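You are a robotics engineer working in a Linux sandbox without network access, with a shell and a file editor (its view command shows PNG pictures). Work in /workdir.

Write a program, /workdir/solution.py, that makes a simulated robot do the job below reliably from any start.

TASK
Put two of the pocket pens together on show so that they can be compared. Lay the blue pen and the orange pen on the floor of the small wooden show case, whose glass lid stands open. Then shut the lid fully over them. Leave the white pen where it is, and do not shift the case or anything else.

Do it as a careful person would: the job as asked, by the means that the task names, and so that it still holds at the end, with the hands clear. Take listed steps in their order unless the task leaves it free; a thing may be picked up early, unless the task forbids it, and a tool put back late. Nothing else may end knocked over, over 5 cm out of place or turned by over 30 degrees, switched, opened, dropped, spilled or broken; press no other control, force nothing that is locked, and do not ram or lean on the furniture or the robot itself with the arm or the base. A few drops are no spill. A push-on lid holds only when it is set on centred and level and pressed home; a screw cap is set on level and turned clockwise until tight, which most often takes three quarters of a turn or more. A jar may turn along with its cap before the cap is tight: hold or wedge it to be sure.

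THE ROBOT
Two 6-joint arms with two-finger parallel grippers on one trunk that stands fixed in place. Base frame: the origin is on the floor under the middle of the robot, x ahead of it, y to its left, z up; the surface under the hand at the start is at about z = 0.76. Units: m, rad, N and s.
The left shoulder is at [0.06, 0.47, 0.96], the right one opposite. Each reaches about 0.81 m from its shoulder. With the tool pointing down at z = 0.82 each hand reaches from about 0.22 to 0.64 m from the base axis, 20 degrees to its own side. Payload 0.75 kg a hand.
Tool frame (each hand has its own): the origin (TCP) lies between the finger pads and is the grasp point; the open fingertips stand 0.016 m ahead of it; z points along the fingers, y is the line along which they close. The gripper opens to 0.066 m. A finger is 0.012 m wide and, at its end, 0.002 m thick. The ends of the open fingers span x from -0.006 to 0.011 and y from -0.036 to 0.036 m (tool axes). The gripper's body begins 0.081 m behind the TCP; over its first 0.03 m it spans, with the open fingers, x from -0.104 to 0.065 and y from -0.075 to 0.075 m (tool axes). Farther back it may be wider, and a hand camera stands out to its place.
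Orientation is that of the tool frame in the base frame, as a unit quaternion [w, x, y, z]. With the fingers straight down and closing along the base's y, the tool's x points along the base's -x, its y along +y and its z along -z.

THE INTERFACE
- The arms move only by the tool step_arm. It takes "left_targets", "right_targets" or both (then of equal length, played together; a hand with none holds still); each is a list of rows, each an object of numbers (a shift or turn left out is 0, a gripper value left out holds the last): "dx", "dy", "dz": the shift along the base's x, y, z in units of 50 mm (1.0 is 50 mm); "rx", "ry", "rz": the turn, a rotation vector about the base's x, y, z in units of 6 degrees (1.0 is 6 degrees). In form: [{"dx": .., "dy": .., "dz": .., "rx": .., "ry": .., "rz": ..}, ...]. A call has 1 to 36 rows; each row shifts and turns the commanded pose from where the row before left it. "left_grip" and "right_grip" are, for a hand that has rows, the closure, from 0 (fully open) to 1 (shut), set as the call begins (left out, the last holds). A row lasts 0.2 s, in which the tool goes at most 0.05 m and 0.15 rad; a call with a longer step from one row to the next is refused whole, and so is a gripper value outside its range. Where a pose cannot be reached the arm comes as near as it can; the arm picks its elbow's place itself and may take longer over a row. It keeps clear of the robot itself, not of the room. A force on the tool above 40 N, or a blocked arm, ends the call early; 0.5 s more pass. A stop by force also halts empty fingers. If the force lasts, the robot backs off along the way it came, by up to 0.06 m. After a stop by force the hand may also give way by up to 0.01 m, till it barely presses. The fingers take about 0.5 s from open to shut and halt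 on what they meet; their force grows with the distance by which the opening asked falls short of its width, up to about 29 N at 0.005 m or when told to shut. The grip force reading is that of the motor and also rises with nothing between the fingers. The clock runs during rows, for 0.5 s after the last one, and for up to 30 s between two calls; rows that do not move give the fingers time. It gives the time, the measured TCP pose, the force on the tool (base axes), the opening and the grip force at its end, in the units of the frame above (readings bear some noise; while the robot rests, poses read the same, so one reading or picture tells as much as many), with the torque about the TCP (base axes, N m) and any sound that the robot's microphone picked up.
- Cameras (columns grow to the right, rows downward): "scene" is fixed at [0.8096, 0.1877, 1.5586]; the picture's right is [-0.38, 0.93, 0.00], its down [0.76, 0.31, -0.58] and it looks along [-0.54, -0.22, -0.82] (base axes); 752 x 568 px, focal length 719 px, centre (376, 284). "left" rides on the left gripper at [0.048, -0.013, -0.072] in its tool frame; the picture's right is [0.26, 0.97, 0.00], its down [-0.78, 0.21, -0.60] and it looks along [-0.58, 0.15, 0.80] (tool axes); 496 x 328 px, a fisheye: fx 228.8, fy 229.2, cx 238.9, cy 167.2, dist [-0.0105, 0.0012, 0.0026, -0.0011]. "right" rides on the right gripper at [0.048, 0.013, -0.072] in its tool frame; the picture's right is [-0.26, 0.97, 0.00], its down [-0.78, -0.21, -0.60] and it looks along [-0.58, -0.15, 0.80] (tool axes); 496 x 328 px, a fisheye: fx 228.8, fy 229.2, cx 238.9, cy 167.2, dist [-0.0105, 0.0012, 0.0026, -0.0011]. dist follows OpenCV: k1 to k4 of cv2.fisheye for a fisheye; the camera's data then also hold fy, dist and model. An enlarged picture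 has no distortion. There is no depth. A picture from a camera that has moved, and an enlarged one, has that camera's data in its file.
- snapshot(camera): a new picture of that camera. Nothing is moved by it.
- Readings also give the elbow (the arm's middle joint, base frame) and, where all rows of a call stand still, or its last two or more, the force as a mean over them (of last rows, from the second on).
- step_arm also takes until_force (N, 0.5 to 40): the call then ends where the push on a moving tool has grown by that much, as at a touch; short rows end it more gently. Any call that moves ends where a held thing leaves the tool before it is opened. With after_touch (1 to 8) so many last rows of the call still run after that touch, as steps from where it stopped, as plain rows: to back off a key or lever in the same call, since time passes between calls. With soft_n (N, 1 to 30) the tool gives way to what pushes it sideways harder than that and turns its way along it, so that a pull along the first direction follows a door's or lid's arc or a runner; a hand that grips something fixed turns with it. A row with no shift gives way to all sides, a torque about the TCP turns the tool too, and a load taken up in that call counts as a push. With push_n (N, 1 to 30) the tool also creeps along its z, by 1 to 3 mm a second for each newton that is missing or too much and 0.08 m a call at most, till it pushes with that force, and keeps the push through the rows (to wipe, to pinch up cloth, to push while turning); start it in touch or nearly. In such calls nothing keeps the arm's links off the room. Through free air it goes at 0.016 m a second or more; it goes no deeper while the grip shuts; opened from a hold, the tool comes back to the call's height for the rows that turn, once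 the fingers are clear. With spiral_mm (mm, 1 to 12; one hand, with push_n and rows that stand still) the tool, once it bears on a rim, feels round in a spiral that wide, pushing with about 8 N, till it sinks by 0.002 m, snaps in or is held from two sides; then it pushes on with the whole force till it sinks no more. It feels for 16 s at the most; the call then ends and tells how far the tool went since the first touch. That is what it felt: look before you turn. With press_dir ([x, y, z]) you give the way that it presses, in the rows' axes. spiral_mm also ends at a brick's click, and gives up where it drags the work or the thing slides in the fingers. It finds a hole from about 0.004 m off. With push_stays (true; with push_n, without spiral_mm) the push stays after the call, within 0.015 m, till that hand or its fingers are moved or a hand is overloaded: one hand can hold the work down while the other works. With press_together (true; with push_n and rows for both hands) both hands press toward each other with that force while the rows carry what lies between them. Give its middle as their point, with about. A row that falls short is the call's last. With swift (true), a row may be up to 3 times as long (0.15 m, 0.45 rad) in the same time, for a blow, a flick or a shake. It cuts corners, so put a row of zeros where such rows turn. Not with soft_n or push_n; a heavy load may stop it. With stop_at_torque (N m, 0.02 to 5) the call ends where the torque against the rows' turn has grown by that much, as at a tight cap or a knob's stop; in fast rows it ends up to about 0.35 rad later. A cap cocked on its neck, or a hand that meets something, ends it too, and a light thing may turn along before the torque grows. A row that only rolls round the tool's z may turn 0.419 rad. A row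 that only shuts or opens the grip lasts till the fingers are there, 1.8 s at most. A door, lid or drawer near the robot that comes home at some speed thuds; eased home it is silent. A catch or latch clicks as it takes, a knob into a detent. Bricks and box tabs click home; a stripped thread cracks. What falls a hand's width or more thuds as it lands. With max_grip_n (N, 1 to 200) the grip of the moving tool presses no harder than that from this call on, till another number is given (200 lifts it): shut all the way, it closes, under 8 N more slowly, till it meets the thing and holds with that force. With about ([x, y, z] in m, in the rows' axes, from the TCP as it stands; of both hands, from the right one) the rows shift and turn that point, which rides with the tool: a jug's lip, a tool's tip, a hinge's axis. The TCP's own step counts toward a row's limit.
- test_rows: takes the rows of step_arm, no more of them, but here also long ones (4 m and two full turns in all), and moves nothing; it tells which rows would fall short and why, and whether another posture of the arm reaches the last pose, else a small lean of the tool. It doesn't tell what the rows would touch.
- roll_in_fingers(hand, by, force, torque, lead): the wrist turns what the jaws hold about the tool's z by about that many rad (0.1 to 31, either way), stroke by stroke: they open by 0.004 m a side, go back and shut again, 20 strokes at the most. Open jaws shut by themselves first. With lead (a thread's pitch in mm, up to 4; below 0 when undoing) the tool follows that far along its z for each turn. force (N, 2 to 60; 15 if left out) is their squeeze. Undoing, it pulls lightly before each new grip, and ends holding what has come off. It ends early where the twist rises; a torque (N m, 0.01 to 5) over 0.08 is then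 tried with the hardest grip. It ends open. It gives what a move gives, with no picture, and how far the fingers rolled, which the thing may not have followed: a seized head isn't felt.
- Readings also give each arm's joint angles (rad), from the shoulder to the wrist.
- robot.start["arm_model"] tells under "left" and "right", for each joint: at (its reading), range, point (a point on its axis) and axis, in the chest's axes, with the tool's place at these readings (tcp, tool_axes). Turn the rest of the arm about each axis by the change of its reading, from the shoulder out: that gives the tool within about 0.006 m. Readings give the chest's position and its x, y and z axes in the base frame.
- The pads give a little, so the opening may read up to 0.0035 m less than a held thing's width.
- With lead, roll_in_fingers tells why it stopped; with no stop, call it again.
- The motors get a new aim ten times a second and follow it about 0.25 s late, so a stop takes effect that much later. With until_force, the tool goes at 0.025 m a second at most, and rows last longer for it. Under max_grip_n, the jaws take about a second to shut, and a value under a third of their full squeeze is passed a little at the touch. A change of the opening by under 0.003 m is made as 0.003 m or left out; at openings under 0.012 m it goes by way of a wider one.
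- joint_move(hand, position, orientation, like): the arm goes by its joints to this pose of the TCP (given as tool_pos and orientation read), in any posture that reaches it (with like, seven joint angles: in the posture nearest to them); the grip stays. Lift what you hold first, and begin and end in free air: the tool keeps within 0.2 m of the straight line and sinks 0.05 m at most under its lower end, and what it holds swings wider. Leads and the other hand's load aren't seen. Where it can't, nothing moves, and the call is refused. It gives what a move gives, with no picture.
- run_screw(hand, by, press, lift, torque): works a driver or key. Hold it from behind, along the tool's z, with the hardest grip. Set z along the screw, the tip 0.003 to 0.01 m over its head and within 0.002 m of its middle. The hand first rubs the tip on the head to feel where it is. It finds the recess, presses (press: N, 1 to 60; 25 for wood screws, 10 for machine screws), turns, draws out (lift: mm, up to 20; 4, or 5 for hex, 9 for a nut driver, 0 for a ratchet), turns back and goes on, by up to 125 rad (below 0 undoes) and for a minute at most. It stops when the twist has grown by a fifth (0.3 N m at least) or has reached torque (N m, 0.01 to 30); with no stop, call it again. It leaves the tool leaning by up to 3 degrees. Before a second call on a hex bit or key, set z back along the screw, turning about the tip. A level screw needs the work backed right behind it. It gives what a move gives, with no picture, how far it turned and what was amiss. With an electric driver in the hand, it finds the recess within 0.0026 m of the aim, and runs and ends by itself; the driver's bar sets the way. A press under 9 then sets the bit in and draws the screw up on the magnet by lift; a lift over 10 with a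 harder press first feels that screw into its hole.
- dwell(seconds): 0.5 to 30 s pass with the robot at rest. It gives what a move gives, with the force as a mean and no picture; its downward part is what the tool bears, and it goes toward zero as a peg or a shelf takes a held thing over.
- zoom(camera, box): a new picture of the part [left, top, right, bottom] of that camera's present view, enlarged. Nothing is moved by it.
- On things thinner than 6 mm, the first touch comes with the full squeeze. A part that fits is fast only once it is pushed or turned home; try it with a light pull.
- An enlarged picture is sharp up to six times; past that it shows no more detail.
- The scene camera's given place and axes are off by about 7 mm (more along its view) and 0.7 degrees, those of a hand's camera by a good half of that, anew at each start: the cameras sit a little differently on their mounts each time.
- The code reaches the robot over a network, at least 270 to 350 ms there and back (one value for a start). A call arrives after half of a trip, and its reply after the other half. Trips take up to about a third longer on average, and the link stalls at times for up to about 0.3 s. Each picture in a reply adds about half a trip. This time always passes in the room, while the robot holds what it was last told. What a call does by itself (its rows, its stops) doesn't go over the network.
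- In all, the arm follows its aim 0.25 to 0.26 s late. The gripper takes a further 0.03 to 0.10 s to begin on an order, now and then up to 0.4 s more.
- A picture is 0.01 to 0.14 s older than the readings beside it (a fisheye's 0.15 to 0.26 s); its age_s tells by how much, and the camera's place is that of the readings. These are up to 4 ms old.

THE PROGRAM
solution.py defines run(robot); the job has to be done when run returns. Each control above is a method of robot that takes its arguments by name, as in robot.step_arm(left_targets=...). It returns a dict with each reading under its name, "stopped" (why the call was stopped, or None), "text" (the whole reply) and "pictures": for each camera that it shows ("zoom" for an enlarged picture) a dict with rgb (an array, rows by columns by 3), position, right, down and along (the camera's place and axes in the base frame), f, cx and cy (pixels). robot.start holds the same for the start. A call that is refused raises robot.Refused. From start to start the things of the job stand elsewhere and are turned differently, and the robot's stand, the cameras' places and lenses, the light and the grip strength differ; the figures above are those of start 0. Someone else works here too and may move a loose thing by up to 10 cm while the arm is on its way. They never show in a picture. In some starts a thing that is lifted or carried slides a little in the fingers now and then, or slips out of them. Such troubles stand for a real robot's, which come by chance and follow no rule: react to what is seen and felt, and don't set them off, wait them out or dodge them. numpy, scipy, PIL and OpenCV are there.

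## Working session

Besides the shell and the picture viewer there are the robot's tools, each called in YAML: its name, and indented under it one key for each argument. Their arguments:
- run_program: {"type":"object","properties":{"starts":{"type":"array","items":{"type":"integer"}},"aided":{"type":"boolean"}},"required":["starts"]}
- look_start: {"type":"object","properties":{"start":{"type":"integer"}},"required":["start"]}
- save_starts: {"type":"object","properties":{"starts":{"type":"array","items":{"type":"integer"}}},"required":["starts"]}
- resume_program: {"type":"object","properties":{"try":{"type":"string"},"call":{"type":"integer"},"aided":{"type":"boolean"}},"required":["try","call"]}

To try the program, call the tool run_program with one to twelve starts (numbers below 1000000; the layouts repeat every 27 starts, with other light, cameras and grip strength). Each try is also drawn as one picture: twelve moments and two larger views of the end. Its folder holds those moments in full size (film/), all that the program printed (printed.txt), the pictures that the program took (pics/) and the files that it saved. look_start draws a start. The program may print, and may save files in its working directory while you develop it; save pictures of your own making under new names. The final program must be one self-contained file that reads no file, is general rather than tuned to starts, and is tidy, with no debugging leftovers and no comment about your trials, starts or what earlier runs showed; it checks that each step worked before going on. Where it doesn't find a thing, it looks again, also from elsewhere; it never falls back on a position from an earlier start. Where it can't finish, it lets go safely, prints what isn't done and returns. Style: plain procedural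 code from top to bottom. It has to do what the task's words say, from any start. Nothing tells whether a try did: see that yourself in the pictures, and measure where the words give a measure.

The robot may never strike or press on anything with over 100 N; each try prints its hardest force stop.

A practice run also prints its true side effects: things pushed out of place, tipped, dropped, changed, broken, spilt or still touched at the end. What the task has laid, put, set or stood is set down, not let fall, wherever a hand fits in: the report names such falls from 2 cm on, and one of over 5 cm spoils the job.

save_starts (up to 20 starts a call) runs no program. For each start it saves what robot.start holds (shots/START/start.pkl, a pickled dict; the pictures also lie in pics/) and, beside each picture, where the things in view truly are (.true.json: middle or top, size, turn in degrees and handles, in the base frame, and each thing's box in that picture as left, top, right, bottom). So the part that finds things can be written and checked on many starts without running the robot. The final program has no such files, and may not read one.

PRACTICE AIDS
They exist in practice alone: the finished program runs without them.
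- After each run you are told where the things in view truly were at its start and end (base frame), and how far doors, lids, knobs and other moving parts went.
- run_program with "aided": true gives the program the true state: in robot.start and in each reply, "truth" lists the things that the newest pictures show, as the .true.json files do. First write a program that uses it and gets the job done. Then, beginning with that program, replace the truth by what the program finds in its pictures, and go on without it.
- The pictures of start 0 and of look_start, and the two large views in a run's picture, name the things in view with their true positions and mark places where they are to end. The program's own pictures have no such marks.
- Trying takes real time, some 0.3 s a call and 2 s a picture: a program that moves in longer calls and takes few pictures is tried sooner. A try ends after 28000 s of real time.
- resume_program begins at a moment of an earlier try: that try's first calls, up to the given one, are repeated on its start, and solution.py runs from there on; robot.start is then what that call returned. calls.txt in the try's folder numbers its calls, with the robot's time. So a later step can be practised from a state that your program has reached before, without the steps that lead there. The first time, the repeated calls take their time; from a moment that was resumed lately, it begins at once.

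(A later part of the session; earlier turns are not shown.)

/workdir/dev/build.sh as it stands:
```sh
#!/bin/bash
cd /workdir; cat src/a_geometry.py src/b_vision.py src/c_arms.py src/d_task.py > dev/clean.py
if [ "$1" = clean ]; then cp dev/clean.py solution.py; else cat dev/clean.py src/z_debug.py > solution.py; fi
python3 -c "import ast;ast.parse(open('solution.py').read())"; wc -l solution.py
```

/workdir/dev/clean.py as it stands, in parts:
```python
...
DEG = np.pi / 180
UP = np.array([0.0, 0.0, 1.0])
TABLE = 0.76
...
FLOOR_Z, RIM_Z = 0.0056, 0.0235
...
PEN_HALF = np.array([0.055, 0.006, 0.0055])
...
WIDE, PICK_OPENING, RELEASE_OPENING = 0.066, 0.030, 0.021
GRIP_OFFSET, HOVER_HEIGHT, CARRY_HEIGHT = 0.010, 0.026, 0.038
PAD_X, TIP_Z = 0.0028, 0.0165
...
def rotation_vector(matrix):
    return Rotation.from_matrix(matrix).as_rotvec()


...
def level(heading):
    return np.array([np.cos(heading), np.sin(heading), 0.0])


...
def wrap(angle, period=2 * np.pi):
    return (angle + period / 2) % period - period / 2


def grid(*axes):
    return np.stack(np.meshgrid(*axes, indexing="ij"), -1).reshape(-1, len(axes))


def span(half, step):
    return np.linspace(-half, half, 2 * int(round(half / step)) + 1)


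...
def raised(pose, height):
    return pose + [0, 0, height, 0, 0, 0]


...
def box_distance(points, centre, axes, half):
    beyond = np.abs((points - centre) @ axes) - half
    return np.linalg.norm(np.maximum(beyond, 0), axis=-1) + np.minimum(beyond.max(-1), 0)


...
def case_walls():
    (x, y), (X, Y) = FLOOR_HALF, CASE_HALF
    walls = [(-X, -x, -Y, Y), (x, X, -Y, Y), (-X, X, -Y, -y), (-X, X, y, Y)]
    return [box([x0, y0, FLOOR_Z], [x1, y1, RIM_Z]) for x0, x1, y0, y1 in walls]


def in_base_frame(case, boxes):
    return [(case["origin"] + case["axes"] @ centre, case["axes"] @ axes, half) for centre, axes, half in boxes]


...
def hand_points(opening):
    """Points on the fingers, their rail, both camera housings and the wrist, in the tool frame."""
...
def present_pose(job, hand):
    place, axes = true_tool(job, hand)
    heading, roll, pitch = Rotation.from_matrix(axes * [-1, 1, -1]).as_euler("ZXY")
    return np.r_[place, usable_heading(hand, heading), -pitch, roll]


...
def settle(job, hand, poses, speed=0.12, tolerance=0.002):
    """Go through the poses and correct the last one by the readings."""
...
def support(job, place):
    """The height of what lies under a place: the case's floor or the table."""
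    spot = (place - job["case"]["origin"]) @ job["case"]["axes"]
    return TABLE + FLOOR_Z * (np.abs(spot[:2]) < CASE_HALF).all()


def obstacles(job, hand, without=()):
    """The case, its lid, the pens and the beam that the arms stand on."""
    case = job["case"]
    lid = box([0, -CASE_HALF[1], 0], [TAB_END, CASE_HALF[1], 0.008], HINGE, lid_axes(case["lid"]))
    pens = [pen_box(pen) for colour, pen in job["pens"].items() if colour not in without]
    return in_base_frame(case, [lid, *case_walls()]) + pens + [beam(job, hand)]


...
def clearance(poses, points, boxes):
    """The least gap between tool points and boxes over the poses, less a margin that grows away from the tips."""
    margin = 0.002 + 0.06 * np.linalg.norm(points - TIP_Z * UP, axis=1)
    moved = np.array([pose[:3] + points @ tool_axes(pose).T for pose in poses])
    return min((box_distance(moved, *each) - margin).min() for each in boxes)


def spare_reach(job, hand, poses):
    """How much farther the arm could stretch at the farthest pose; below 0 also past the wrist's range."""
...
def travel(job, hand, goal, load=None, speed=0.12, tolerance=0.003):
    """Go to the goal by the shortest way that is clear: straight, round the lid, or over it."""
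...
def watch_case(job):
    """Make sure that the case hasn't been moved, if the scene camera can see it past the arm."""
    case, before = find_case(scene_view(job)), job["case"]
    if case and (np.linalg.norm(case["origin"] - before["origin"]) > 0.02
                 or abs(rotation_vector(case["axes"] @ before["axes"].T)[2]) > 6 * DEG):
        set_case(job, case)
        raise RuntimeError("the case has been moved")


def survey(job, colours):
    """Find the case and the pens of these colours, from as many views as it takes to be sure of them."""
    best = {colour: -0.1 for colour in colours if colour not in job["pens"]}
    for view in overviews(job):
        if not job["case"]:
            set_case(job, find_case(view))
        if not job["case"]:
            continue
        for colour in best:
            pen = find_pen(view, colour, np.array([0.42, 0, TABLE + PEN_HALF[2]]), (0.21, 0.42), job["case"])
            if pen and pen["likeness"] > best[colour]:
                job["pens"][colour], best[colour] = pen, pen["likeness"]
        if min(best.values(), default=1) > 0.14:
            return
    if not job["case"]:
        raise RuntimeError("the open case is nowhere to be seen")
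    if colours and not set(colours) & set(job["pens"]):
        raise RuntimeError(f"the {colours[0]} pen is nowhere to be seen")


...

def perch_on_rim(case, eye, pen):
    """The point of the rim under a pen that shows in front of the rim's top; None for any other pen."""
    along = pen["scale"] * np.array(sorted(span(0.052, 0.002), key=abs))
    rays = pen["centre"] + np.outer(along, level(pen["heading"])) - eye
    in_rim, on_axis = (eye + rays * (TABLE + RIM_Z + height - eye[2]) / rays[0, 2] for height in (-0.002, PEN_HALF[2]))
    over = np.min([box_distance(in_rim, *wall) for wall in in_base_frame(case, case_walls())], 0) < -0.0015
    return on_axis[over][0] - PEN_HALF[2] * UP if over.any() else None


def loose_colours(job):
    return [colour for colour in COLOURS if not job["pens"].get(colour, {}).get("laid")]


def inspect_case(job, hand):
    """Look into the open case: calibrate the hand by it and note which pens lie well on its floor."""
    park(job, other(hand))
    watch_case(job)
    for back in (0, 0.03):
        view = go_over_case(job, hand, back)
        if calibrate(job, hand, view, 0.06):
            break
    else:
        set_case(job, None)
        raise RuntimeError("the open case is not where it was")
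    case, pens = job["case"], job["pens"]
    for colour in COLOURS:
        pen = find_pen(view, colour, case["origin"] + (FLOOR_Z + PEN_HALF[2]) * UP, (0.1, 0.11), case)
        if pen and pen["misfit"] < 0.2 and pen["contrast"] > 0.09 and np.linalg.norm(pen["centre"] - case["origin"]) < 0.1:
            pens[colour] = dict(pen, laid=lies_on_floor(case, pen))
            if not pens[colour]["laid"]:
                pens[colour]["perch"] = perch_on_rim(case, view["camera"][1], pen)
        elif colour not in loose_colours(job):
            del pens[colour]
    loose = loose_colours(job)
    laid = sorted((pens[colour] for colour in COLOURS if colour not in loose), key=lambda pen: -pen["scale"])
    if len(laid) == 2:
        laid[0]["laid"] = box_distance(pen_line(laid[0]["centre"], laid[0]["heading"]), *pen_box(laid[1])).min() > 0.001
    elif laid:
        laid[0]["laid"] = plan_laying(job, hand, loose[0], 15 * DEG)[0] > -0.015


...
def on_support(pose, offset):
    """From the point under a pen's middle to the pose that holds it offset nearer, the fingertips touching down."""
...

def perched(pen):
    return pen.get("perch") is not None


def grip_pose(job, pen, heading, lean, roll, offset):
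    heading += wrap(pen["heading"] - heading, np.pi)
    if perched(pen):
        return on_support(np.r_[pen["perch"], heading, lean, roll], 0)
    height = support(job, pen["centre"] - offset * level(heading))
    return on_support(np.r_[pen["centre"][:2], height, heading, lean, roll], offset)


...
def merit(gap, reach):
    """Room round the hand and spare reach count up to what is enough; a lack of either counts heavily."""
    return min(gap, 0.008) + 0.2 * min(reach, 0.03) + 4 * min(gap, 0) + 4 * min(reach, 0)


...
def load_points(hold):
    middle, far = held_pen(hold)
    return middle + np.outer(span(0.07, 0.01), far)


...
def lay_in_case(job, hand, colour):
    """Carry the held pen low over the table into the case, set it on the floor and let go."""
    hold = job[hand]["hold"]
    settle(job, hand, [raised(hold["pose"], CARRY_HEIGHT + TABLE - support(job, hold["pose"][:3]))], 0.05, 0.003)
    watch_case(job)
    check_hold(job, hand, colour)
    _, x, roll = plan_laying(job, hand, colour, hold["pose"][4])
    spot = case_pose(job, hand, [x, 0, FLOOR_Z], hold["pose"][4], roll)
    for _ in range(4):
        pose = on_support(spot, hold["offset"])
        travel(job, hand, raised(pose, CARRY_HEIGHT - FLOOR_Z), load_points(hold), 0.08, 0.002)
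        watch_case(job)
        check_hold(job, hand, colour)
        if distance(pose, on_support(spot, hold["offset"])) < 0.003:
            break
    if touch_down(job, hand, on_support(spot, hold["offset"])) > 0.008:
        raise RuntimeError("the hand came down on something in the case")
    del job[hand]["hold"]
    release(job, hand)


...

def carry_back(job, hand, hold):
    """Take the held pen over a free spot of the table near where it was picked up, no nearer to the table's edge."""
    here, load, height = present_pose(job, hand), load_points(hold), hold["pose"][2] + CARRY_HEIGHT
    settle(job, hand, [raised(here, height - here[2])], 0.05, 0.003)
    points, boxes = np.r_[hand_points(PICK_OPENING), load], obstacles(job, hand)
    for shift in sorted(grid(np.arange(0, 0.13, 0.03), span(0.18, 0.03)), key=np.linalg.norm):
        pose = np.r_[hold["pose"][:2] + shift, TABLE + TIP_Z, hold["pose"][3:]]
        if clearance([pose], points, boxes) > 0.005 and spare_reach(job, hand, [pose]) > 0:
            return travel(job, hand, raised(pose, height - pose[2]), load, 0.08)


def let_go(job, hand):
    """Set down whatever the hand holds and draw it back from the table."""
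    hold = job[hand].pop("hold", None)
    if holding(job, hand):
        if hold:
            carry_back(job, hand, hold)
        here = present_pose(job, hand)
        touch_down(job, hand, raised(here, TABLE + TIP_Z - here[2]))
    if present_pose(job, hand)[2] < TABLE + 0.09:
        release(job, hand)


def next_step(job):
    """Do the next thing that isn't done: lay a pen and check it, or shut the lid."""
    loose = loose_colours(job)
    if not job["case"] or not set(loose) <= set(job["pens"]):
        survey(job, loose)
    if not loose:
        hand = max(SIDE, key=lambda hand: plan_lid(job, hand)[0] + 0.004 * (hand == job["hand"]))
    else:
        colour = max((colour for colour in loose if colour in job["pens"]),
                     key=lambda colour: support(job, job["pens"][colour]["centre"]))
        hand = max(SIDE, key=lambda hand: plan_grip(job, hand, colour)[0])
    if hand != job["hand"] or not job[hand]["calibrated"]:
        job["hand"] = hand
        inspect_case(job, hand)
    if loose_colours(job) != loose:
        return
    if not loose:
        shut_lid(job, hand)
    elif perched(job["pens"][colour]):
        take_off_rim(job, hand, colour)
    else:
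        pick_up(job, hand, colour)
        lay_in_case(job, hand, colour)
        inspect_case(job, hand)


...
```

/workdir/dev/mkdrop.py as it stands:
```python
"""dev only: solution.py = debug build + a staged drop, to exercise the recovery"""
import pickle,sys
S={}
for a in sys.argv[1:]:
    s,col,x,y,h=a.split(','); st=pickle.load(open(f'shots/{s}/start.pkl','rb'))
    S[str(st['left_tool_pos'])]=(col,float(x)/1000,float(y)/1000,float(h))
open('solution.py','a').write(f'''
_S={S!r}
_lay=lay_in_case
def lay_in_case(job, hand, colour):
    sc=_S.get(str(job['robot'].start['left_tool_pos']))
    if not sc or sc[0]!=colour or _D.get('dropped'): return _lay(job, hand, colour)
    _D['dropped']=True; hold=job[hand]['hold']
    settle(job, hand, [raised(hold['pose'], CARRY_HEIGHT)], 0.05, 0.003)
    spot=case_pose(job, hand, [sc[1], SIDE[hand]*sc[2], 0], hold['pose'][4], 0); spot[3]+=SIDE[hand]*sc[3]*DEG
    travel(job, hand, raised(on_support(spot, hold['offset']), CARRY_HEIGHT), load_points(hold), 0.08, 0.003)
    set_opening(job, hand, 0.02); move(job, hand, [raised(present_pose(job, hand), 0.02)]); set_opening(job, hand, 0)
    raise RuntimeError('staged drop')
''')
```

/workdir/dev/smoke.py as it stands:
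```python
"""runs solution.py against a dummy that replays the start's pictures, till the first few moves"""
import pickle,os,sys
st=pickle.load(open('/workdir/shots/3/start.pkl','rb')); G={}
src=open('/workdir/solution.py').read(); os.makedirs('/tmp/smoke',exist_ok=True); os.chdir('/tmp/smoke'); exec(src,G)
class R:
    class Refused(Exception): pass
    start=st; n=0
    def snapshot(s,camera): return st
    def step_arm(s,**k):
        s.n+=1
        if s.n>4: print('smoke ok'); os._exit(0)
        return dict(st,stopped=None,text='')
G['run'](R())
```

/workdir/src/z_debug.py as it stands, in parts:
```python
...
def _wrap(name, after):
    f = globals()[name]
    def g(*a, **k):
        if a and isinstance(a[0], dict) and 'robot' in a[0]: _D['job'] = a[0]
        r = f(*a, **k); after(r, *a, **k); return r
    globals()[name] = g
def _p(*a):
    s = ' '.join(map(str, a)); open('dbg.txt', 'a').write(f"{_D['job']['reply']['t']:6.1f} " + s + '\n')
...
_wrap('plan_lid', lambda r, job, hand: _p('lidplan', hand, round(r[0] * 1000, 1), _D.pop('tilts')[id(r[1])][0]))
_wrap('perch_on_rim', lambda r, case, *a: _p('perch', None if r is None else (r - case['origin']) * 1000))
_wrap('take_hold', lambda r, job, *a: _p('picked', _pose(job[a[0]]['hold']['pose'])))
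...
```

```bash
cd /workdir; cat > /tmp/e.py <<'E'
import sys; sys.path.insert(0,'dev'); from ed import *
sub('g','0.010, 0.026, 0.038','0.010, 0.026, 0.046')
sub('d','''> 0.02
                 or abs(rotation_vector(case["axes"] @ before["axes"].T)[2]) > 6 * DEG):''','''> 0.012
                 or abs(rotation_vector(case["axes"] @ before["axes"].T)[2]) > 3 * DEG):''')
rep('d','def perch_on_rim','def loose_colours','''def note_perch(case, eye, pen):
    """If the pen shows in front of the rim's top, it rests on it: note the point of the rim under it."""
    along = pen["scale"] * np.array(sorted(span(0.052, 0.002), key=abs))
    rays = pen["centre"] + np.outer(along, level(pen["heading"])) - eye
    in_rim, on_axis = (eye + rays * (TABLE + RIM_Z + height - eye[2]) / rays[0, 2] for height in (-0.002, PEN_HALF[2]))
    over = np.min([box_distance(in_rim, *wall) for wall in in_base_frame(case, case_walls())], 0) < -0.0015
    if over.any():
        pen.update(centre=on_axis[0], perch=on_axis[over][0] - PEN_HALF[2] * UP)


''')
sub('d','''                pens[colour]["perch"] = perch_on_rim(case, view["camera"][1], pen)
''','''                note_perch(case, view["camera"][1], pens[colour])
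''')
rep('d','def perched(pen)','    height = support(job','''def grip_pose(job, pen, heading, lean, roll, offset):
    """The pose that grips the pen. One that rests on the rim is gripped there, or lower down beside the rim."""
    heading += wrap(pen["heading"] - heading, np.pi)
    if "perch" in pen:
        inward = level(heading) * np.sign((pen["centre"] - pen["perch"]) @ level(heading) + 1e-9)
        return on_support(np.r_[pen["perch"] + max(offset, 0) * (inward - 0.6 * UP), heading, lean, roll], 0)
''')
sub('d','elif perched(job["pens"][colour]):','elif "perch" in job["pens"][colour]:')
sub('d','''    best = {colour: -0.1 for colour in colours if colour not in job["pens"]}
''','''    best, job["hand"] = {colour: -0.1 for colour in colours if colour not in job["pens"]}, None
''')
rep('d','def carry_back(job, hand, hold):','def let_go','''def carry_back(job, hand, hold):
    """Take the held pen over a free spot of the table near where it was picked up, no nearer to the table's edge."""
    here, load, height = present_pose(job, hand), load_points(hold), hold["pose"][2] + CARRY_HEIGHT
    settle(job, hand, [raised(here, height - here[2])], 0.05, 0.003)
    points, boxes, spots = np.r_[hand_points(PICK_OPENING), load], obstacles(job, hand), []
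    for shift in grid(np.arange(0, 0.13, 0.03), span(0.24, 0.03)):
        pose = np.r_[hold["pose"][:2] + shift, TABLE + TIP_Z, hold["pose"][3:]]
        value = merit(clearance([pose], points, boxes) - 0.012, spare_reach(job, hand, [pose]))
        spots.append((value - 0.05 * np.linalg.norm(shift) - 0.05 * shift[0], raised(pose, height - pose[2])))
    travel(job, hand, max(spots, key=lambda spot: spot[0])[1], load, 0.06)


''')
sub('d','load_points(hold), 0.08, 0.002)','load_points(hold), 0.06, 0.002)')
sub('z',"_wrap('perch_on_rim', lambda r, case, *a: _p('perch', None if r is None else (r - case['origin']) * 1000))","_wrap('note_perch', lambda r, case, eye, pen: _p('perch', (pen['perch'] - case['origin']) * 1000 if 'perch' in pen else None, (pen['centre'] - case['origin']) * 1000))")
E
python3 /tmp/e.py; dev/build.sh; cat dev/t10.py; python3 dev/t10.py | cut -c1-200
```

```text
1235 solution.py
import pickle,json,sys,time,numpy as np,cv2
exec(open('dev/clean.py').read())
np.set_printoptions(precision=1,suppress=True,linewidth=200)
for s in range(27):
    st=pickle.load(open(f'shots/{s}/start.pkl','rb'))
    T={t['name']:t for t in json.load(open(f'shots/{s}/pics/000_scene.true.json'))['things']}
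    job=dict(reply=st,case=dict(origin=np.r_[T['show case']['centre'][:2],TABLE],axes=np.eye(3),lid=LID_OPEN),pens={})
    for h in SIDE: job[h]=dict(model=dict(st['arm_model'][h],chest=np.array(st['chest position'])),shift=np.zeros(3),turn=np.eye(3))
    for c in ['blue','orange','white']:
        t=T.get(c+' slider pen')
        if t: job['pens'][c]=dict(centre=np.array(t['centre']),heading=t['yaw']*DEG)
    out=f'{s} '; t0=time.time()
    for c in COLOURS:
        P={h:plan_grip(job,h,c) for h in SIDE}; h=max(P,key=lambda h:P[h][0]); v,way=P[h]; L=plan_laying(job,h,c,way[1])
        out+=f"| {h[0]} {v*1000:.0f} ({P[other(h)][0]*1000:.0f}) {np.array(way[:3])/DEG} {way[3]*1000:.0f} lay {L[0]*1000:.0f} x{L[1]*1000:.0f} r{L[2]/DEG:.0f} "
        job['pens'][c]=dict(centre=job['case']['origin']+[L[1],0,.011],heading=np.pi/2,laid=True)
    for h in SIDE:
        v,stg=plan_lid(job,h); out+=f"| lid {v*1000:.0f} {np.r_[stg[0][1][0][4:],stg[-1][1][0][5]]/DEG}"
    print(out,f'{time.time()-t0:.1f}')
0 | l 9 (-435) [  6.  30. -20.] 10 lay 7 x-20 r0 | r 18 (-323) [125.  15.   0.] 10 lay 5 x20 r25 | lid 11 [30. 30. 35.]| lid 19 [  5. -30. -35.] 2.1
1 | l 21 (-173) [-120.    5.    0.] 10 lay 9 x-18 r0 | r 17 (-192) [27. 15.  0.] 10 lay 4 x24 r25 | lid 17 [ 5.  10.  17.5]| lid 13 [ 30.  -10.  -17.5] 2.1
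2 | l 21 (6) [-156.    5.    0.] 10 lay 9 x-18 r0 | r 17 (-300) [126.  15.   0.] 10 lay 4 x24 r25 | lid 19 [ 5. 30. 35.]| lid 17 [ 15. -30. -35.] 2.1
3 | l 19 (-382) [-6. 30.  0.] 10 lay 7 x-20 r0 | r 19 (-233) [87. 15.  0.] 10 lay 5 x20 r25 | lid 13 [30. 30. 35.]| lid 13 [ 30. -30. -35.] 2.1
4 | l 20 (-89) [-27.  22.   0.] 10 lay 7 x-20 r0 | r 16 (14) [103.  15. -10.] 10 lay 5 x20 r25 | lid 15 [30. 30. 35.]| lid 18 [ 22. -20. -35.] 2.1
5 | l 20 (-130) [-114.   15.    0.] 10 lay 7 x-18 r0 | r 16 (-28) [146.  15.   0.] 10 lay 4 x24 r25 | lid 16 [30. 30. 35.]| lid 20 [  5. -20. -35.] 2.1
6 | l 15 (-305) [-191.    5.  -10.] 10 lay 9 x-18 r0 | r 18 (-172) [65. 15.  0.] 10 lay 4 x24 r25 | lid 18 [22. 20. 35.]| lid 19 [ 15. -20. -35.] 2.1
7 | l 16 (-446) [-24.  30.  10.] 10 lay 7 x-20 r0 | r 18 (-447) [120.  15.   0.] 10 lay 5 x20 r25 | lid 10 [30. 30. 35.]| lid 16 [ 30. -30. -35.] 2.1
8 | l 21 (13) [32.  5.  0.] 10 lay 9 x-18 r0 | r 17 (-367) [27. 15.  0.] 10 lay 4 x24 r25 | lid 14 [22.  10.  17.5]| lid 17 [  5.  -10.  -17.5] 2.1
9 | l 22 (-139) [-68.   5.   0.] 10 lay 9 x-18 r0 | r 17 (-23) [49. 15.  0.] 10 lay 4 x24 r25 | lid 21 [ 5. 10. 35.]| lid 16 [ 30. -30. -35.] 2.1
10 | l 21 (-72) [-10.   5.   0.] 10 lay 9 x-18 r0 | r 17 (-214) [123.  15.   0.] 10 lay 4 x24 r25 | lid 19 [ 5. 30. 35.]| lid 17 [ 15. -30. -35.] 2.1
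11 | l 20 (-396) [-101.   22.    0.] 10 lay 7 x-20 r0 | r 18 (4) [79. 22.  0.] 10 lay 4 x20 r25 | lid 19 [ 5. 30. 35.]| lid 10 [ 30. -30. -35.] 2.1
12 | l 21 (-411) [-129.    5.    0.] 10 lay 9 x-18 r0 | r 16 (7) [126.  22.   0.] 10 lay 4 x20 r25 | lid 18 [22. 20. 35.]| lid 11 [ 30. -30. -35.] 2.1
13 | l 17 (-408) [-44.  30.   0.] 10 lay 4 x-18 r5 | r 18 (-269) [55. 15.  0.] 10 lay 4 x24 r25 | lid -60 [30. 30. 35.]| lid 17 [ 22. -30. -35.] 2.1
14 | l 21 (-235) [-20.   5.   0.] 10 lay 9 x-18 r0 | r 16 (12) [-5. 15.  0.] 10 lay 3 x20 r25 | lid 19 [ 5. 30. 35.]| lid 12 [ 30. -30. -35.] 2.1
15 | l 19 (16) [-173.   22.    0.] 10 lay 7 x-20 r0 | r 19 (-527) [59. 15.  0.] 10 lay 5 x20 r25 | lid 16 [30. 30. 35.]| lid 21 [  5. -10. -35.] 2.1
16 | l 21 (3) [-159.    5.    0.] 10 lay 9 x-18 r0 | r 17 (-257) [90. 15.  0.] 10 lay 4 x24 r25 | lid 19 [ 5. 30. 35.]| lid 17 [ 15. -30. -35.] 2.1
17 | l 21 (20) [-123.    5.    0.] 10 lay 9 x-18 r0 | r 17 (11) [79. 15.  0.] 10 lay 4 x20 r25 | lid 19 [ 5. 30. 35.]| lid 12 [ 30. -30. -35.] 2.1
18 | l 19 (-387) [-24.  30.   0.] 10 lay 7 x-20 r0 | r 19 (-401) [33. 15.  0.] 10 lay 5 x20 r25 | lid 13 [30. 30. 35.]| lid 19 [  5. -30. -35.] 2.1
19 | l 20 (-507) [-80.  30.   0.] 10 lay 7 x-20 r0 | r 11 (10) [-9. 30. 10.] 10 lay 2 x4 r15 | lid 21 [ 5. 10. 35.]| lid -18 [ 30. -30. -35.] 2.1
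20 | l 21 (-115) [10.  5.  0.] 10 lay 9 x-18 r0 | r 17 (-151) [110.  15.   0.] 10 lay 4 x24 r25 | lid 20 [ 5. 20. 35.]| lid 16 [ 30. -30. -35.] 2.1
21 | l 21 (-456) [-23.  15.   0.] 10 lay 8 x-18 r0 | r 16 (-404) [127.  15.   0.] 10 lay 4 x24 r25 | lid 18 [15. 30. 35.]| lid 16 [ 30. -30. -35.] 2.1
22 | l 20 (-233) [-112.   15.    0.] 10 lay 7 x-18 r0 | r 16 (-122) [148.  22.   0.] 10 lay 4 x20 r25 | lid 16 [30. 30. 35.]| lid -14 [ 30. -30. -35.] 2.1
23 | l 21 (-124) [-140.    5.    0.] 10 lay 9 x-18 r0 | r 17 (-64) [106.  15.   0.] 10 lay 4 x24 r25 | lid 16 [ 5.  10.  17.5]| lid 14 [ 22.  -10.  -17.5] 2.1
24 | l 19 (-76) [-89.   5. -10.] 10 lay 9 x-18 r0 | r 16 (-40) [27. 22.  0.] 10 lay 4 x20 r25 | lid 17 [ 5.  10.  17.5]| lid 14 [ 22.  -10.  -17.5] 2.1
25 | l 22 (12) [-79.   5.   0.] 10 lay 9 x-18 r0 | r 18 (-465) [58. 15.  0.] 10 lay 4 x24 r25 | lid 19 [ 5. 30. 35.]| lid 17 [ 15. -30. -35.] 2.2
26 | l 21 (-267) [1. 5. 0.] 10 lay 9 x-18 r0 | r 17 (-589) [30. 15.  0.] 10 lay 4 x24 r25 | lid 18 [22. 20. 35.]| lid 15 [ 30. -30. -35.] 2.1
```

```bash
cd /workdir; python3 dev/mkdrop.py 3,blue,0,62,0 12,blue,-34,45,0 21,orange,10,85,0 25,blue,-40,0,60 26,orange,5,55,-25; python3 -u dev/smoke.py
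```

```text
smoke ok
```

run_program:
  starts: [3,12,21,25,26]
  aided: true

```text
start 3: the program ran to its end; ended at 262 s after 151 calls; force stops 0; side effects: none; picture: runs/017_start3/film.png
truly, at the start (base frame, m): blue slider pen middle [0.531, 0.163, 0.765], turned -6.0 degrees; show case floor top [0.478, 0.0, 0.766], turned -90.0 degrees; orange slider pen middle [0.44, -0.211, 0.765], turned -93.0 degrees; show case lid middle [0.549, 0.0, 0.843], turned to 100.0 degrees (shut 0.0, open 100.0); orange pen thumb slider middle [0.439, -0.221, 0.772], slid to 0.0 (shut 0.0, open 0.008); white slider pen middle [0.476, 0.24, 0.765], turned 0.0 degrees; show case middle [0.478, 0.0, 0.773], turned -90.0 degrees; white pen thumb slider middle [0.486, 0.24, 0.772], slid to 0.0 (shut 0.0, open 0.008); blue pen thumb slider middle [0.541, 0.162, 0.772], slid to 0.0 (shut 0.0, open 0.008)
truly, at the end (base frame, m): blue slider pen middle [0.456, 0.008, 0.772], turned -91.0 degrees; show case floor top [0.478, 0.0, 0.766], turned -90.0 degrees; orange slider pen middle [0.499, -0.001, 0.771], turned -90.0 degrees; show case lid middle [0.477, 0.0, 0.79], turned to -0.0 degrees (shut 0.0, open 100.0); white slider pen middle [0.476, 0.24, 0.765], turned 0.0 degrees; white pen thumb slider middle [0.486, 0.24, 0.772], slid to 0.0 (shut 0.0, open 0.008)
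truly, parts that move: show case lid turns from 0 (shut) to 100 (open) degrees: 100 at the start, -0 to 100 on the way, -0 at the end; orange pen thumb slider slides from 0 (shut) to 8 (open) mm: 0 at the start, 0 to 0.1 on the way, 0 at the end; white pen thumb slider slides from 0 (shut) to 8 (open) mm: 0 at the start, 0 to 0 on the way, 0 at the end; blue pen thumb slider slides from 0 (shut) to 8 (open) mm: 0 at the start, 0 to 0.2 on the way, 0 at the end; carabiner gate turns from 0 (shut) to 32 (open) degrees: -0 at the start, -0 to -0 on the way, -0 at the end
Trying again: staged drop
Both pens lie in the case and its lid is shut.

start 12: the program ran to its end; ended at 297 s after 169 calls; force stops 0; side effects: none; picture: runs/017_start12/film.png
truly, at the start (base frame, m): blue slider pen middle [0.482, 0.216, 0.765], turned -129.0 degrees; show case floor top [0.445, 0.05, 0.766], turned -90.0 degrees; orange slider pen middle [0.358, -0.158, 0.765], turned -54.0 degrees; show case lid middle [0.516, 0.05, 0.843], turned to 100.0 degrees (shut 0.0, open 100.0); orange pen thumb slider middle [0.364, -0.167, 0.772], slid to 0.0 (shut 0.0, open 0.008); show case middle [0.445, 0.05, 0.773], turned -90.0 degrees; blue pen thumb slider middle [0.476, 0.208, 0.772], slid to 0.0 (shut 0.0, open 0.008); white slider pen middle [0.443, 0.29, 0.765], turned 0.0 degrees; white pen thumb slider middle [0.453, 0.29, 0.772], slid to 0.0 (shut 0.0, open 0.008); carabiner gate middle [0.556, -0.33, 0.767], turned to -0.0 degrees (shut 0.0, open 32.0); steel carabiner middle [0.569, -0.329, 0.767], turned -82.0 degrees; capsule cap middle [0.57, -0.397, 0.802], turned -90.0 degrees
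truly, at the end (base frame, m): blue slider pen middle [0.432, 0.049, 0.772], turned -88.0 degrees; show case floor top [0.445, 0.049, 0.766], turned -90.0 degrees; orange slider pen middle [0.476, 0.05, 0.771], turned -90.0 degrees; show case lid middle [0.445, 0.049, 0.79], turned to -0.0 degrees (shut 0.0, open 100.0); white slider pen middle [0.443, 0.291, 0.765], turned 0.0 degrees; white pen thumb slider middle [0.454, 0.291, 0.772], slid to 0.0 (shut 0.0, open 0.008); capsule cap middle [0.57, -0.397, 0.802], turned -90.0 degrees; pill capsule middle [0.57, -0.397, 0.782], turned -90.0 degrees; carabiner gate middle [0.556, -0.33, 0.767], turned to -0.0 degrees (shut 0.0, open 32.0); steel carabiner middle [0.569, -0.329, 0.767], turned -82.0 degrees; yellow fob light middle [0.567, -0.439, 0.768], turned -29.0 degrees; felt tray middle [0.615, -0.382, 0.768], turned -90.0 degrees; pocket scale middle [0.622, 0.448, 0.769], turned -93.0 degrees; brass whistle middle [0.64, -0.449, 0.769], turned -6.0 degrees; show case middle [0.445, 0.049, 0.773], turned -90.0 degrees; blue pen thumb slider middle [0.426, 0.038, 0.769], slid to 0.0 (shut 0.0, open 0.008)
truly, parts that move: show case lid turns from 0 (shut) to 100 (open) degrees: 100 at the start, -0 to 100 on the way, -0 at the end; orange pen thumb slider slides from 0 (shut) to 8 (open) mm: 0 at the start, 0 to 0 on the way, 0 at the end; blue pen thumb slider slides from 0 (shut) to 8 (open) mm: 0 at the start, 0 to 0 on the way, 0 at the end; white pen thumb slider slides from 0 (shut) to 8 (open) mm: 0 at the start, 0 to 0 on the way, 0 at the end; carabiner gate turns from 0 (shut) to 32 (open) degrees: -0 at the start, -0 to -0 on the way, -0 at the end; tare key slides from 0 (shut) to 2 (open) mm: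 -0 at the start, -0 to -0 on the way, -0 at the end; scale power key slides from 0 (shut) to 2 (open) mm: -0 at the start, -0 to -0 on the way, -0 at the end; lifting lever turns from 0 (shut) to 38 (open) degrees: -0 at the start, -0 to -0 on the way, -0 at the end
Trying again: staged drop
Trying again: the fingers missed the blue pen
Both pens lie in the case and its lid is shut.

start 21: the program ran to its end; ended at 212 s after 125 calls; force stops 0; side effects: none; picture: runs/017_start21/film.png
truly, at the start (base frame, m): blue slider pen middle [0.424, 0.203, 0.765], turned 157.0 degrees; show case floor top [0.43, 0.017, 0.766], turned -90.0 degrees; orange slider pen middle [0.509, -0.197, 0.765], turned 127.0 degrees; show case lid middle [0.501, 0.017, 0.843], turned to 100.0 degrees (shut 0.0, open 100.0); show case middle [0.43, 0.017, 0.773], turned -90.0 degrees; orange pen thumb slider middle [0.503, -0.188, 0.772], slid to 0.0 (shut 0.0, open 0.008); blue pen thumb slider middle [0.414, 0.207, 0.772], slid to 0.0 (shut 0.0, open 0.008); white pen thumb slider middle [0.438, 0.257, 0.772], slid to 0.0 (shut 0.0, open 0.008); white slider pen middle [0.428, 0.257, 0.765], turned 0.0 degrees; carabiner gate middle [0.606, -0.28, 0.767], turned to -0.0 degrees (shut 0.0, open 32.0); steel carabiner middle [0.619, -0.279, 0.767], turned -82.0 degrees; capsule cap middle [0.62, -0.347, 0.802], turned -90.0 degrees
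truly, at the end (base frame, m): blue slider pen middle [0.405, 0.016, 0.771], turned 90.0 degrees; show case floor top [0.43, 0.017, 0.766], turned -90.0 degrees; orange slider pen middle [0.439, 0.023, 0.772], turned 89.0 degrees; show case lid middle [0.43, 0.017, 0.79], turned to -0.0 degrees (shut 0.0, open 100.0); white pen thumb slider middle [0.438, 0.257, 0.772], slid to 0.0 (shut 0.0, open 0.008); white slider pen middle [0.428, 0.257, 0.765], turned 0.0 degrees; capsule cap middle [0.62, -0.347, 0.802], turned -90.0 degrees; pill capsule middle [0.62, -0.347, 0.782], turned -90.0 degrees; yellow fob light middle [0.617, -0.389, 0.768], turned -29.0 degrees; carabiner gate middle [0.606, -0.28, 0.767], turned to -0.0 degrees (shut 0.0, open 32.0); steel carabiner middle [0.619, -0.279, 0.767], turned -82.0 degrees; tare key middle [0.626, 0.466, 0.777], slid to -0.0 (shut 0.0, open 0.002); blue pen thumb slider middle [0.405, 0.026, 0.778], slid to 0.0 (shut 0.0, open 0.008); orange pen thumb slider middle [0.434, 0.034, 0.769], slid to 0.0 (shut 0.0, open 0.008); felt tray middle [0.665, -0.332, 0.768], turned -90.0 degrees; scale power key middle [0.63, 0.534, 0.777], slid to -0.0 (shut 0.0, open 0.002)
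truly, parts that move: show case lid turns from 0 (shut) to 100 (open) degrees: 100 at the start, -0 to 100 on the way, -0 at the end; orange pen thumb slider slides from 0 (shut) to 8 (open) mm: 0 at the start, 0 to 0 on the way, 0 at the end; blue pen thumb slider slides from 0 (shut) to 8 (open) mm: 0 at the start, 0 to 0.1 on the way, 0 at the end; white pen thumb slider slides from 0 (shut) to 8 (open) mm: 0 at the start, 0 to 0 on the way, 0 at the end; carabiner gate turns from 0 (shut) to 32 (open) degrees: -0 at the start, -0 to -0 on the way, -0 at the end; tare key slides from 0 (shut) to 2 (open) mm: -0 at the start, -0 to -0 on the way, -0 at the end; scale power key slides from 0 (shut) to 2 (open) mm: -0 at the start, -0 to -0 on the way, -0 at the end
Trying again: staged drop
Both pens lie in the case and its lid is shut.

start 25: the program ran to its end; ended at 287 s after 162 calls; force stops 0; side effects: none; picture: runs/017_start25/film.png
truly, at the start (base frame, m): blue slider pen middle [0.32, 0.174, 0.765], turned 101.0 degrees; show case floor top [0.38, 0.025, 0.766], turned -90.0 degrees; orange slider pen middle [0.451, -0.215, 0.765], turned 58.0 degrees; show case lid middle [0.451, 0.025, 0.843], turned to 100.0 degrees (shut 0.0, open 100.0); blue pen thumb slider middle [0.318, 0.184, 0.772], slid to 0.0 (shut 0.0, open 0.008); show case middle [0.38, 0.025, 0.773], turned -90.0 degrees; white pen thumb slider middle [0.388, 0.265, 0.772], slid to 0.0 (shut 0.0, open 0.008); white slider pen middle [0.378, 0.265, 0.765], turned 0.0 degrees; orange pen thumb slider middle [0.456, -0.206, 0.772], slid to 0.0 (shut 0.0, open 0.008); carabiner gate middle [0.556, -0.23, 0.767], turned to -0.0 degrees (shut 0.0, open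 32.0); capsule cap middle [0.57, -0.297, 0.802], turned -90.0 degrees; steel carabiner middle [0.569, -0.229, 0.767], turned -82.0 degrees; pill capsule middle [0.57, -0.297, 0.782], turned -90.0 degrees; yellow fob light middle [0.567, -0.339, 0.768], turned -29.0 degrees; fob light button middle [0.576, -0.344, 0.773], slid to -0.0 (shut 0.0, open 0.002); felt tray middle [0.615, -0.282, 0.768], turned -90.0 degrees
truly, at the end (base frame, m): blue slider pen middle [0.361, 0.026, 0.772], turned 89.0 degrees; show case floor top [0.38, 0.025, 0.766], turned -90.0 degrees; orange slider pen middle [0.405, 0.031, 0.771], turned 90.0 degrees; show case lid middle [0.379, 0.025, 0.79], turned to -0.0 degrees (shut 0.0, open 100.0); white pen thumb slider middle [0.388, 0.265, 0.772], slid to 0.0 (shut 0.0, open 0.008); white slider pen middle [0.378, 0.265, 0.765], turned 0.0 degrees; capsule cap middle [0.57, -0.297, 0.802], turned -90.0 degrees; pill capsule middle [0.57, -0.297, 0.782], turned -90.0 degrees; fob light button middle [0.576, -0.344, 0.773], slid to -0.0 (shut 0.0, open 0.002); yellow fob light middle [0.567, -0.339, 0.768], turned -29.0 degrees; carabiner gate middle [0.556, -0.23, 0.767], turned to -0.0 degrees (shut 0.0, open 32.0); steel carabiner middle [0.569, -0.229, 0.767], turned -82.0 degrees; felt tray middle [0.615, -0.282, 0.768], turned -90.0 degrees; test pad middle [0.612, -0.468, 0.764], turned -93.0 degrees; brass whistle middle [0.64, -0.349, 0.769], turned -6.0 degrees; orange pen thumb slider middle [0.405, 0.041, 0.778], slid to 0.0 (shut 0.0, open 0.008)
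truly, parts that move: show case lid turns from 0 (shut) to 100 (open) degrees: 100 at the start, -0 to 100 on the way, -0 at the end; blue pen thumb slider slides from 0 (shut) to 8 (open) mm: 0 at the start, 0 to 0.3 on the way, 0 at the end; white pen thumb slider slides from 0 (shut) to 8 (open) mm: 0 at the start, 0 to 0 on the way, 0 at the end; orange pen thumb slider slides from 0 (shut) to 8 (open) mm: 0 at the start, 0 to 0 on the way, 0 at the end; carabiner gate turns from 0 (shut) to 32 (open) degrees: -0 at the start, -0 to -0 on the way, -0 at the end; fob light button slides from 0 (shut) to 2 (open) mm: -0 at the start, -0 to -0 on the way, -0 at the end; tare key slides from 0 (shut) to 2 (open) mm: -0 at the start, -0 to -0 on the way, -0 at the end; turntable key slides from 0 (shut) to 2 (open) mm: -0 at the start, -0 to -0 on the way, -0 at the end
Trying again: staged drop
Trying again: the hand came down on something in the case
Both pens lie in the case and its lid is shut.

start 26: the program ran to its end; ended at 205 s after 112 calls; force stops 0; side effects: none; picture: runs/017_start26/film.png
truly, at the start (base frame, m): blue slider pen middle [0.418, 0.199, 0.765], turned 1.0 degrees; show case floor top [0.43, 0.035, 0.766], turned -90.0 degrees; orange slider pen middle [0.501, -0.192, 0.765], turned 30.0 degrees; show case lid middle [0.501, 0.035, 0.843], turned to 100.0 degrees (shut 0.0, open 100.0); blue pen thumb slider middle [0.428, 0.199, 0.772], slid to 0.0 (shut 0.0, open 0.008); white pen thumb slider middle [0.438, 0.275, 0.772], slid to 0.0 (shut 0.0, open 0.008); white slider pen middle [0.428, 0.275, 0.765], turned 0.0 degrees; show case middle [0.43, 0.035, 0.773], turned -90.0 degrees; orange pen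 thumb slider middle [0.51, -0.187, 0.772], slid to 0.0 (shut 0.0, open 0.008)
truly, at the end (base frame, m): blue slider pen middle [0.408, 0.036, 0.771], turned -90.0 degrees; show case floor top [0.43, 0.035, 0.766], turned -90.0 degrees; orange slider pen middle [0.453, 0.032, 0.771], turned 89.0 degrees; show case lid middle [0.429, 0.035, 0.79], turned to -0.0 degrees (shut 0.0, open 100.0); white pen thumb slider middle [0.438, 0.275, 0.772], slid to 0.0 (shut 0.0, open 0.008); white slider pen middle [0.428, 0.275, 0.765], turned 0.0 degrees; capsule cap middle [0.62, -0.247, 0.802], turned -90.0 degrees; yellow fob light middle [0.617, -0.289, 0.768], turned -29.0 degrees; blue pen thumb slider middle [0.408, 0.026, 0.778], slid to 0.0 (shut 0.0, open 0.008); pill capsule middle [0.62, -0.247, 0.782], turned -90.0 degrees; orange pen thumb slider middle [0.459, 0.042, 0.775], slid to 0.0 (shut 0.0, open 0.008); show case middle [0.43, 0.035, 0.773], turned -90.0 degrees; test pad middle [0.662, -0.418, 0.764], turned -93.0 degrees; carabiner gate middle [0.606, -0.18, 0.767], turned to -0.0 degrees (shut 0.0, open 32.0); steel carabiner middle [0.619, -0.179, 0.767], turned -82.0 degrees; tare key middle [0.626, 0.566, 0.777], slid to -0.0 (shut 0.0, open 0.002)
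truly, parts that move: show case lid turns from 0 (shut) to 100 (open) degrees: 100 at the start, -0 to 100 on the way, -0 at the end; blue pen thumb slider slides from 0 (shut) to 8 (open) mm: 0 at the start, 0 to 0 on the way, 0 at the end; white pen thumb slider slides from 0 (shut) to 8 (open) mm: 0 at the start, 0 to 0 on the way, 0 at the end; orange pen thumb slider slides from 0 (shut) to 8 (open) mm: 0 at the start, 0 to 0 on the way, 0 at the end; carabiner gate turns from 0 (shut) to 32 (open) degrees: -0 at the start, -0 to -0 on the way, -0 at the end; tare key slides from 0 (shut) to 2 (open) mm: -0 at the start, -0 to -0 on the way, -0 at the end; fob light button slides from 0 (shut) to 2 (open) mm: -0 at the start, -0 to -0 on the way, -0 at the end
Trying again: the right arm was stopped: stopped in row 6 (right hand): the held thing left the tool; the commanded pose is now the measured one
Both pens lie in the case and its lid is shut.
```

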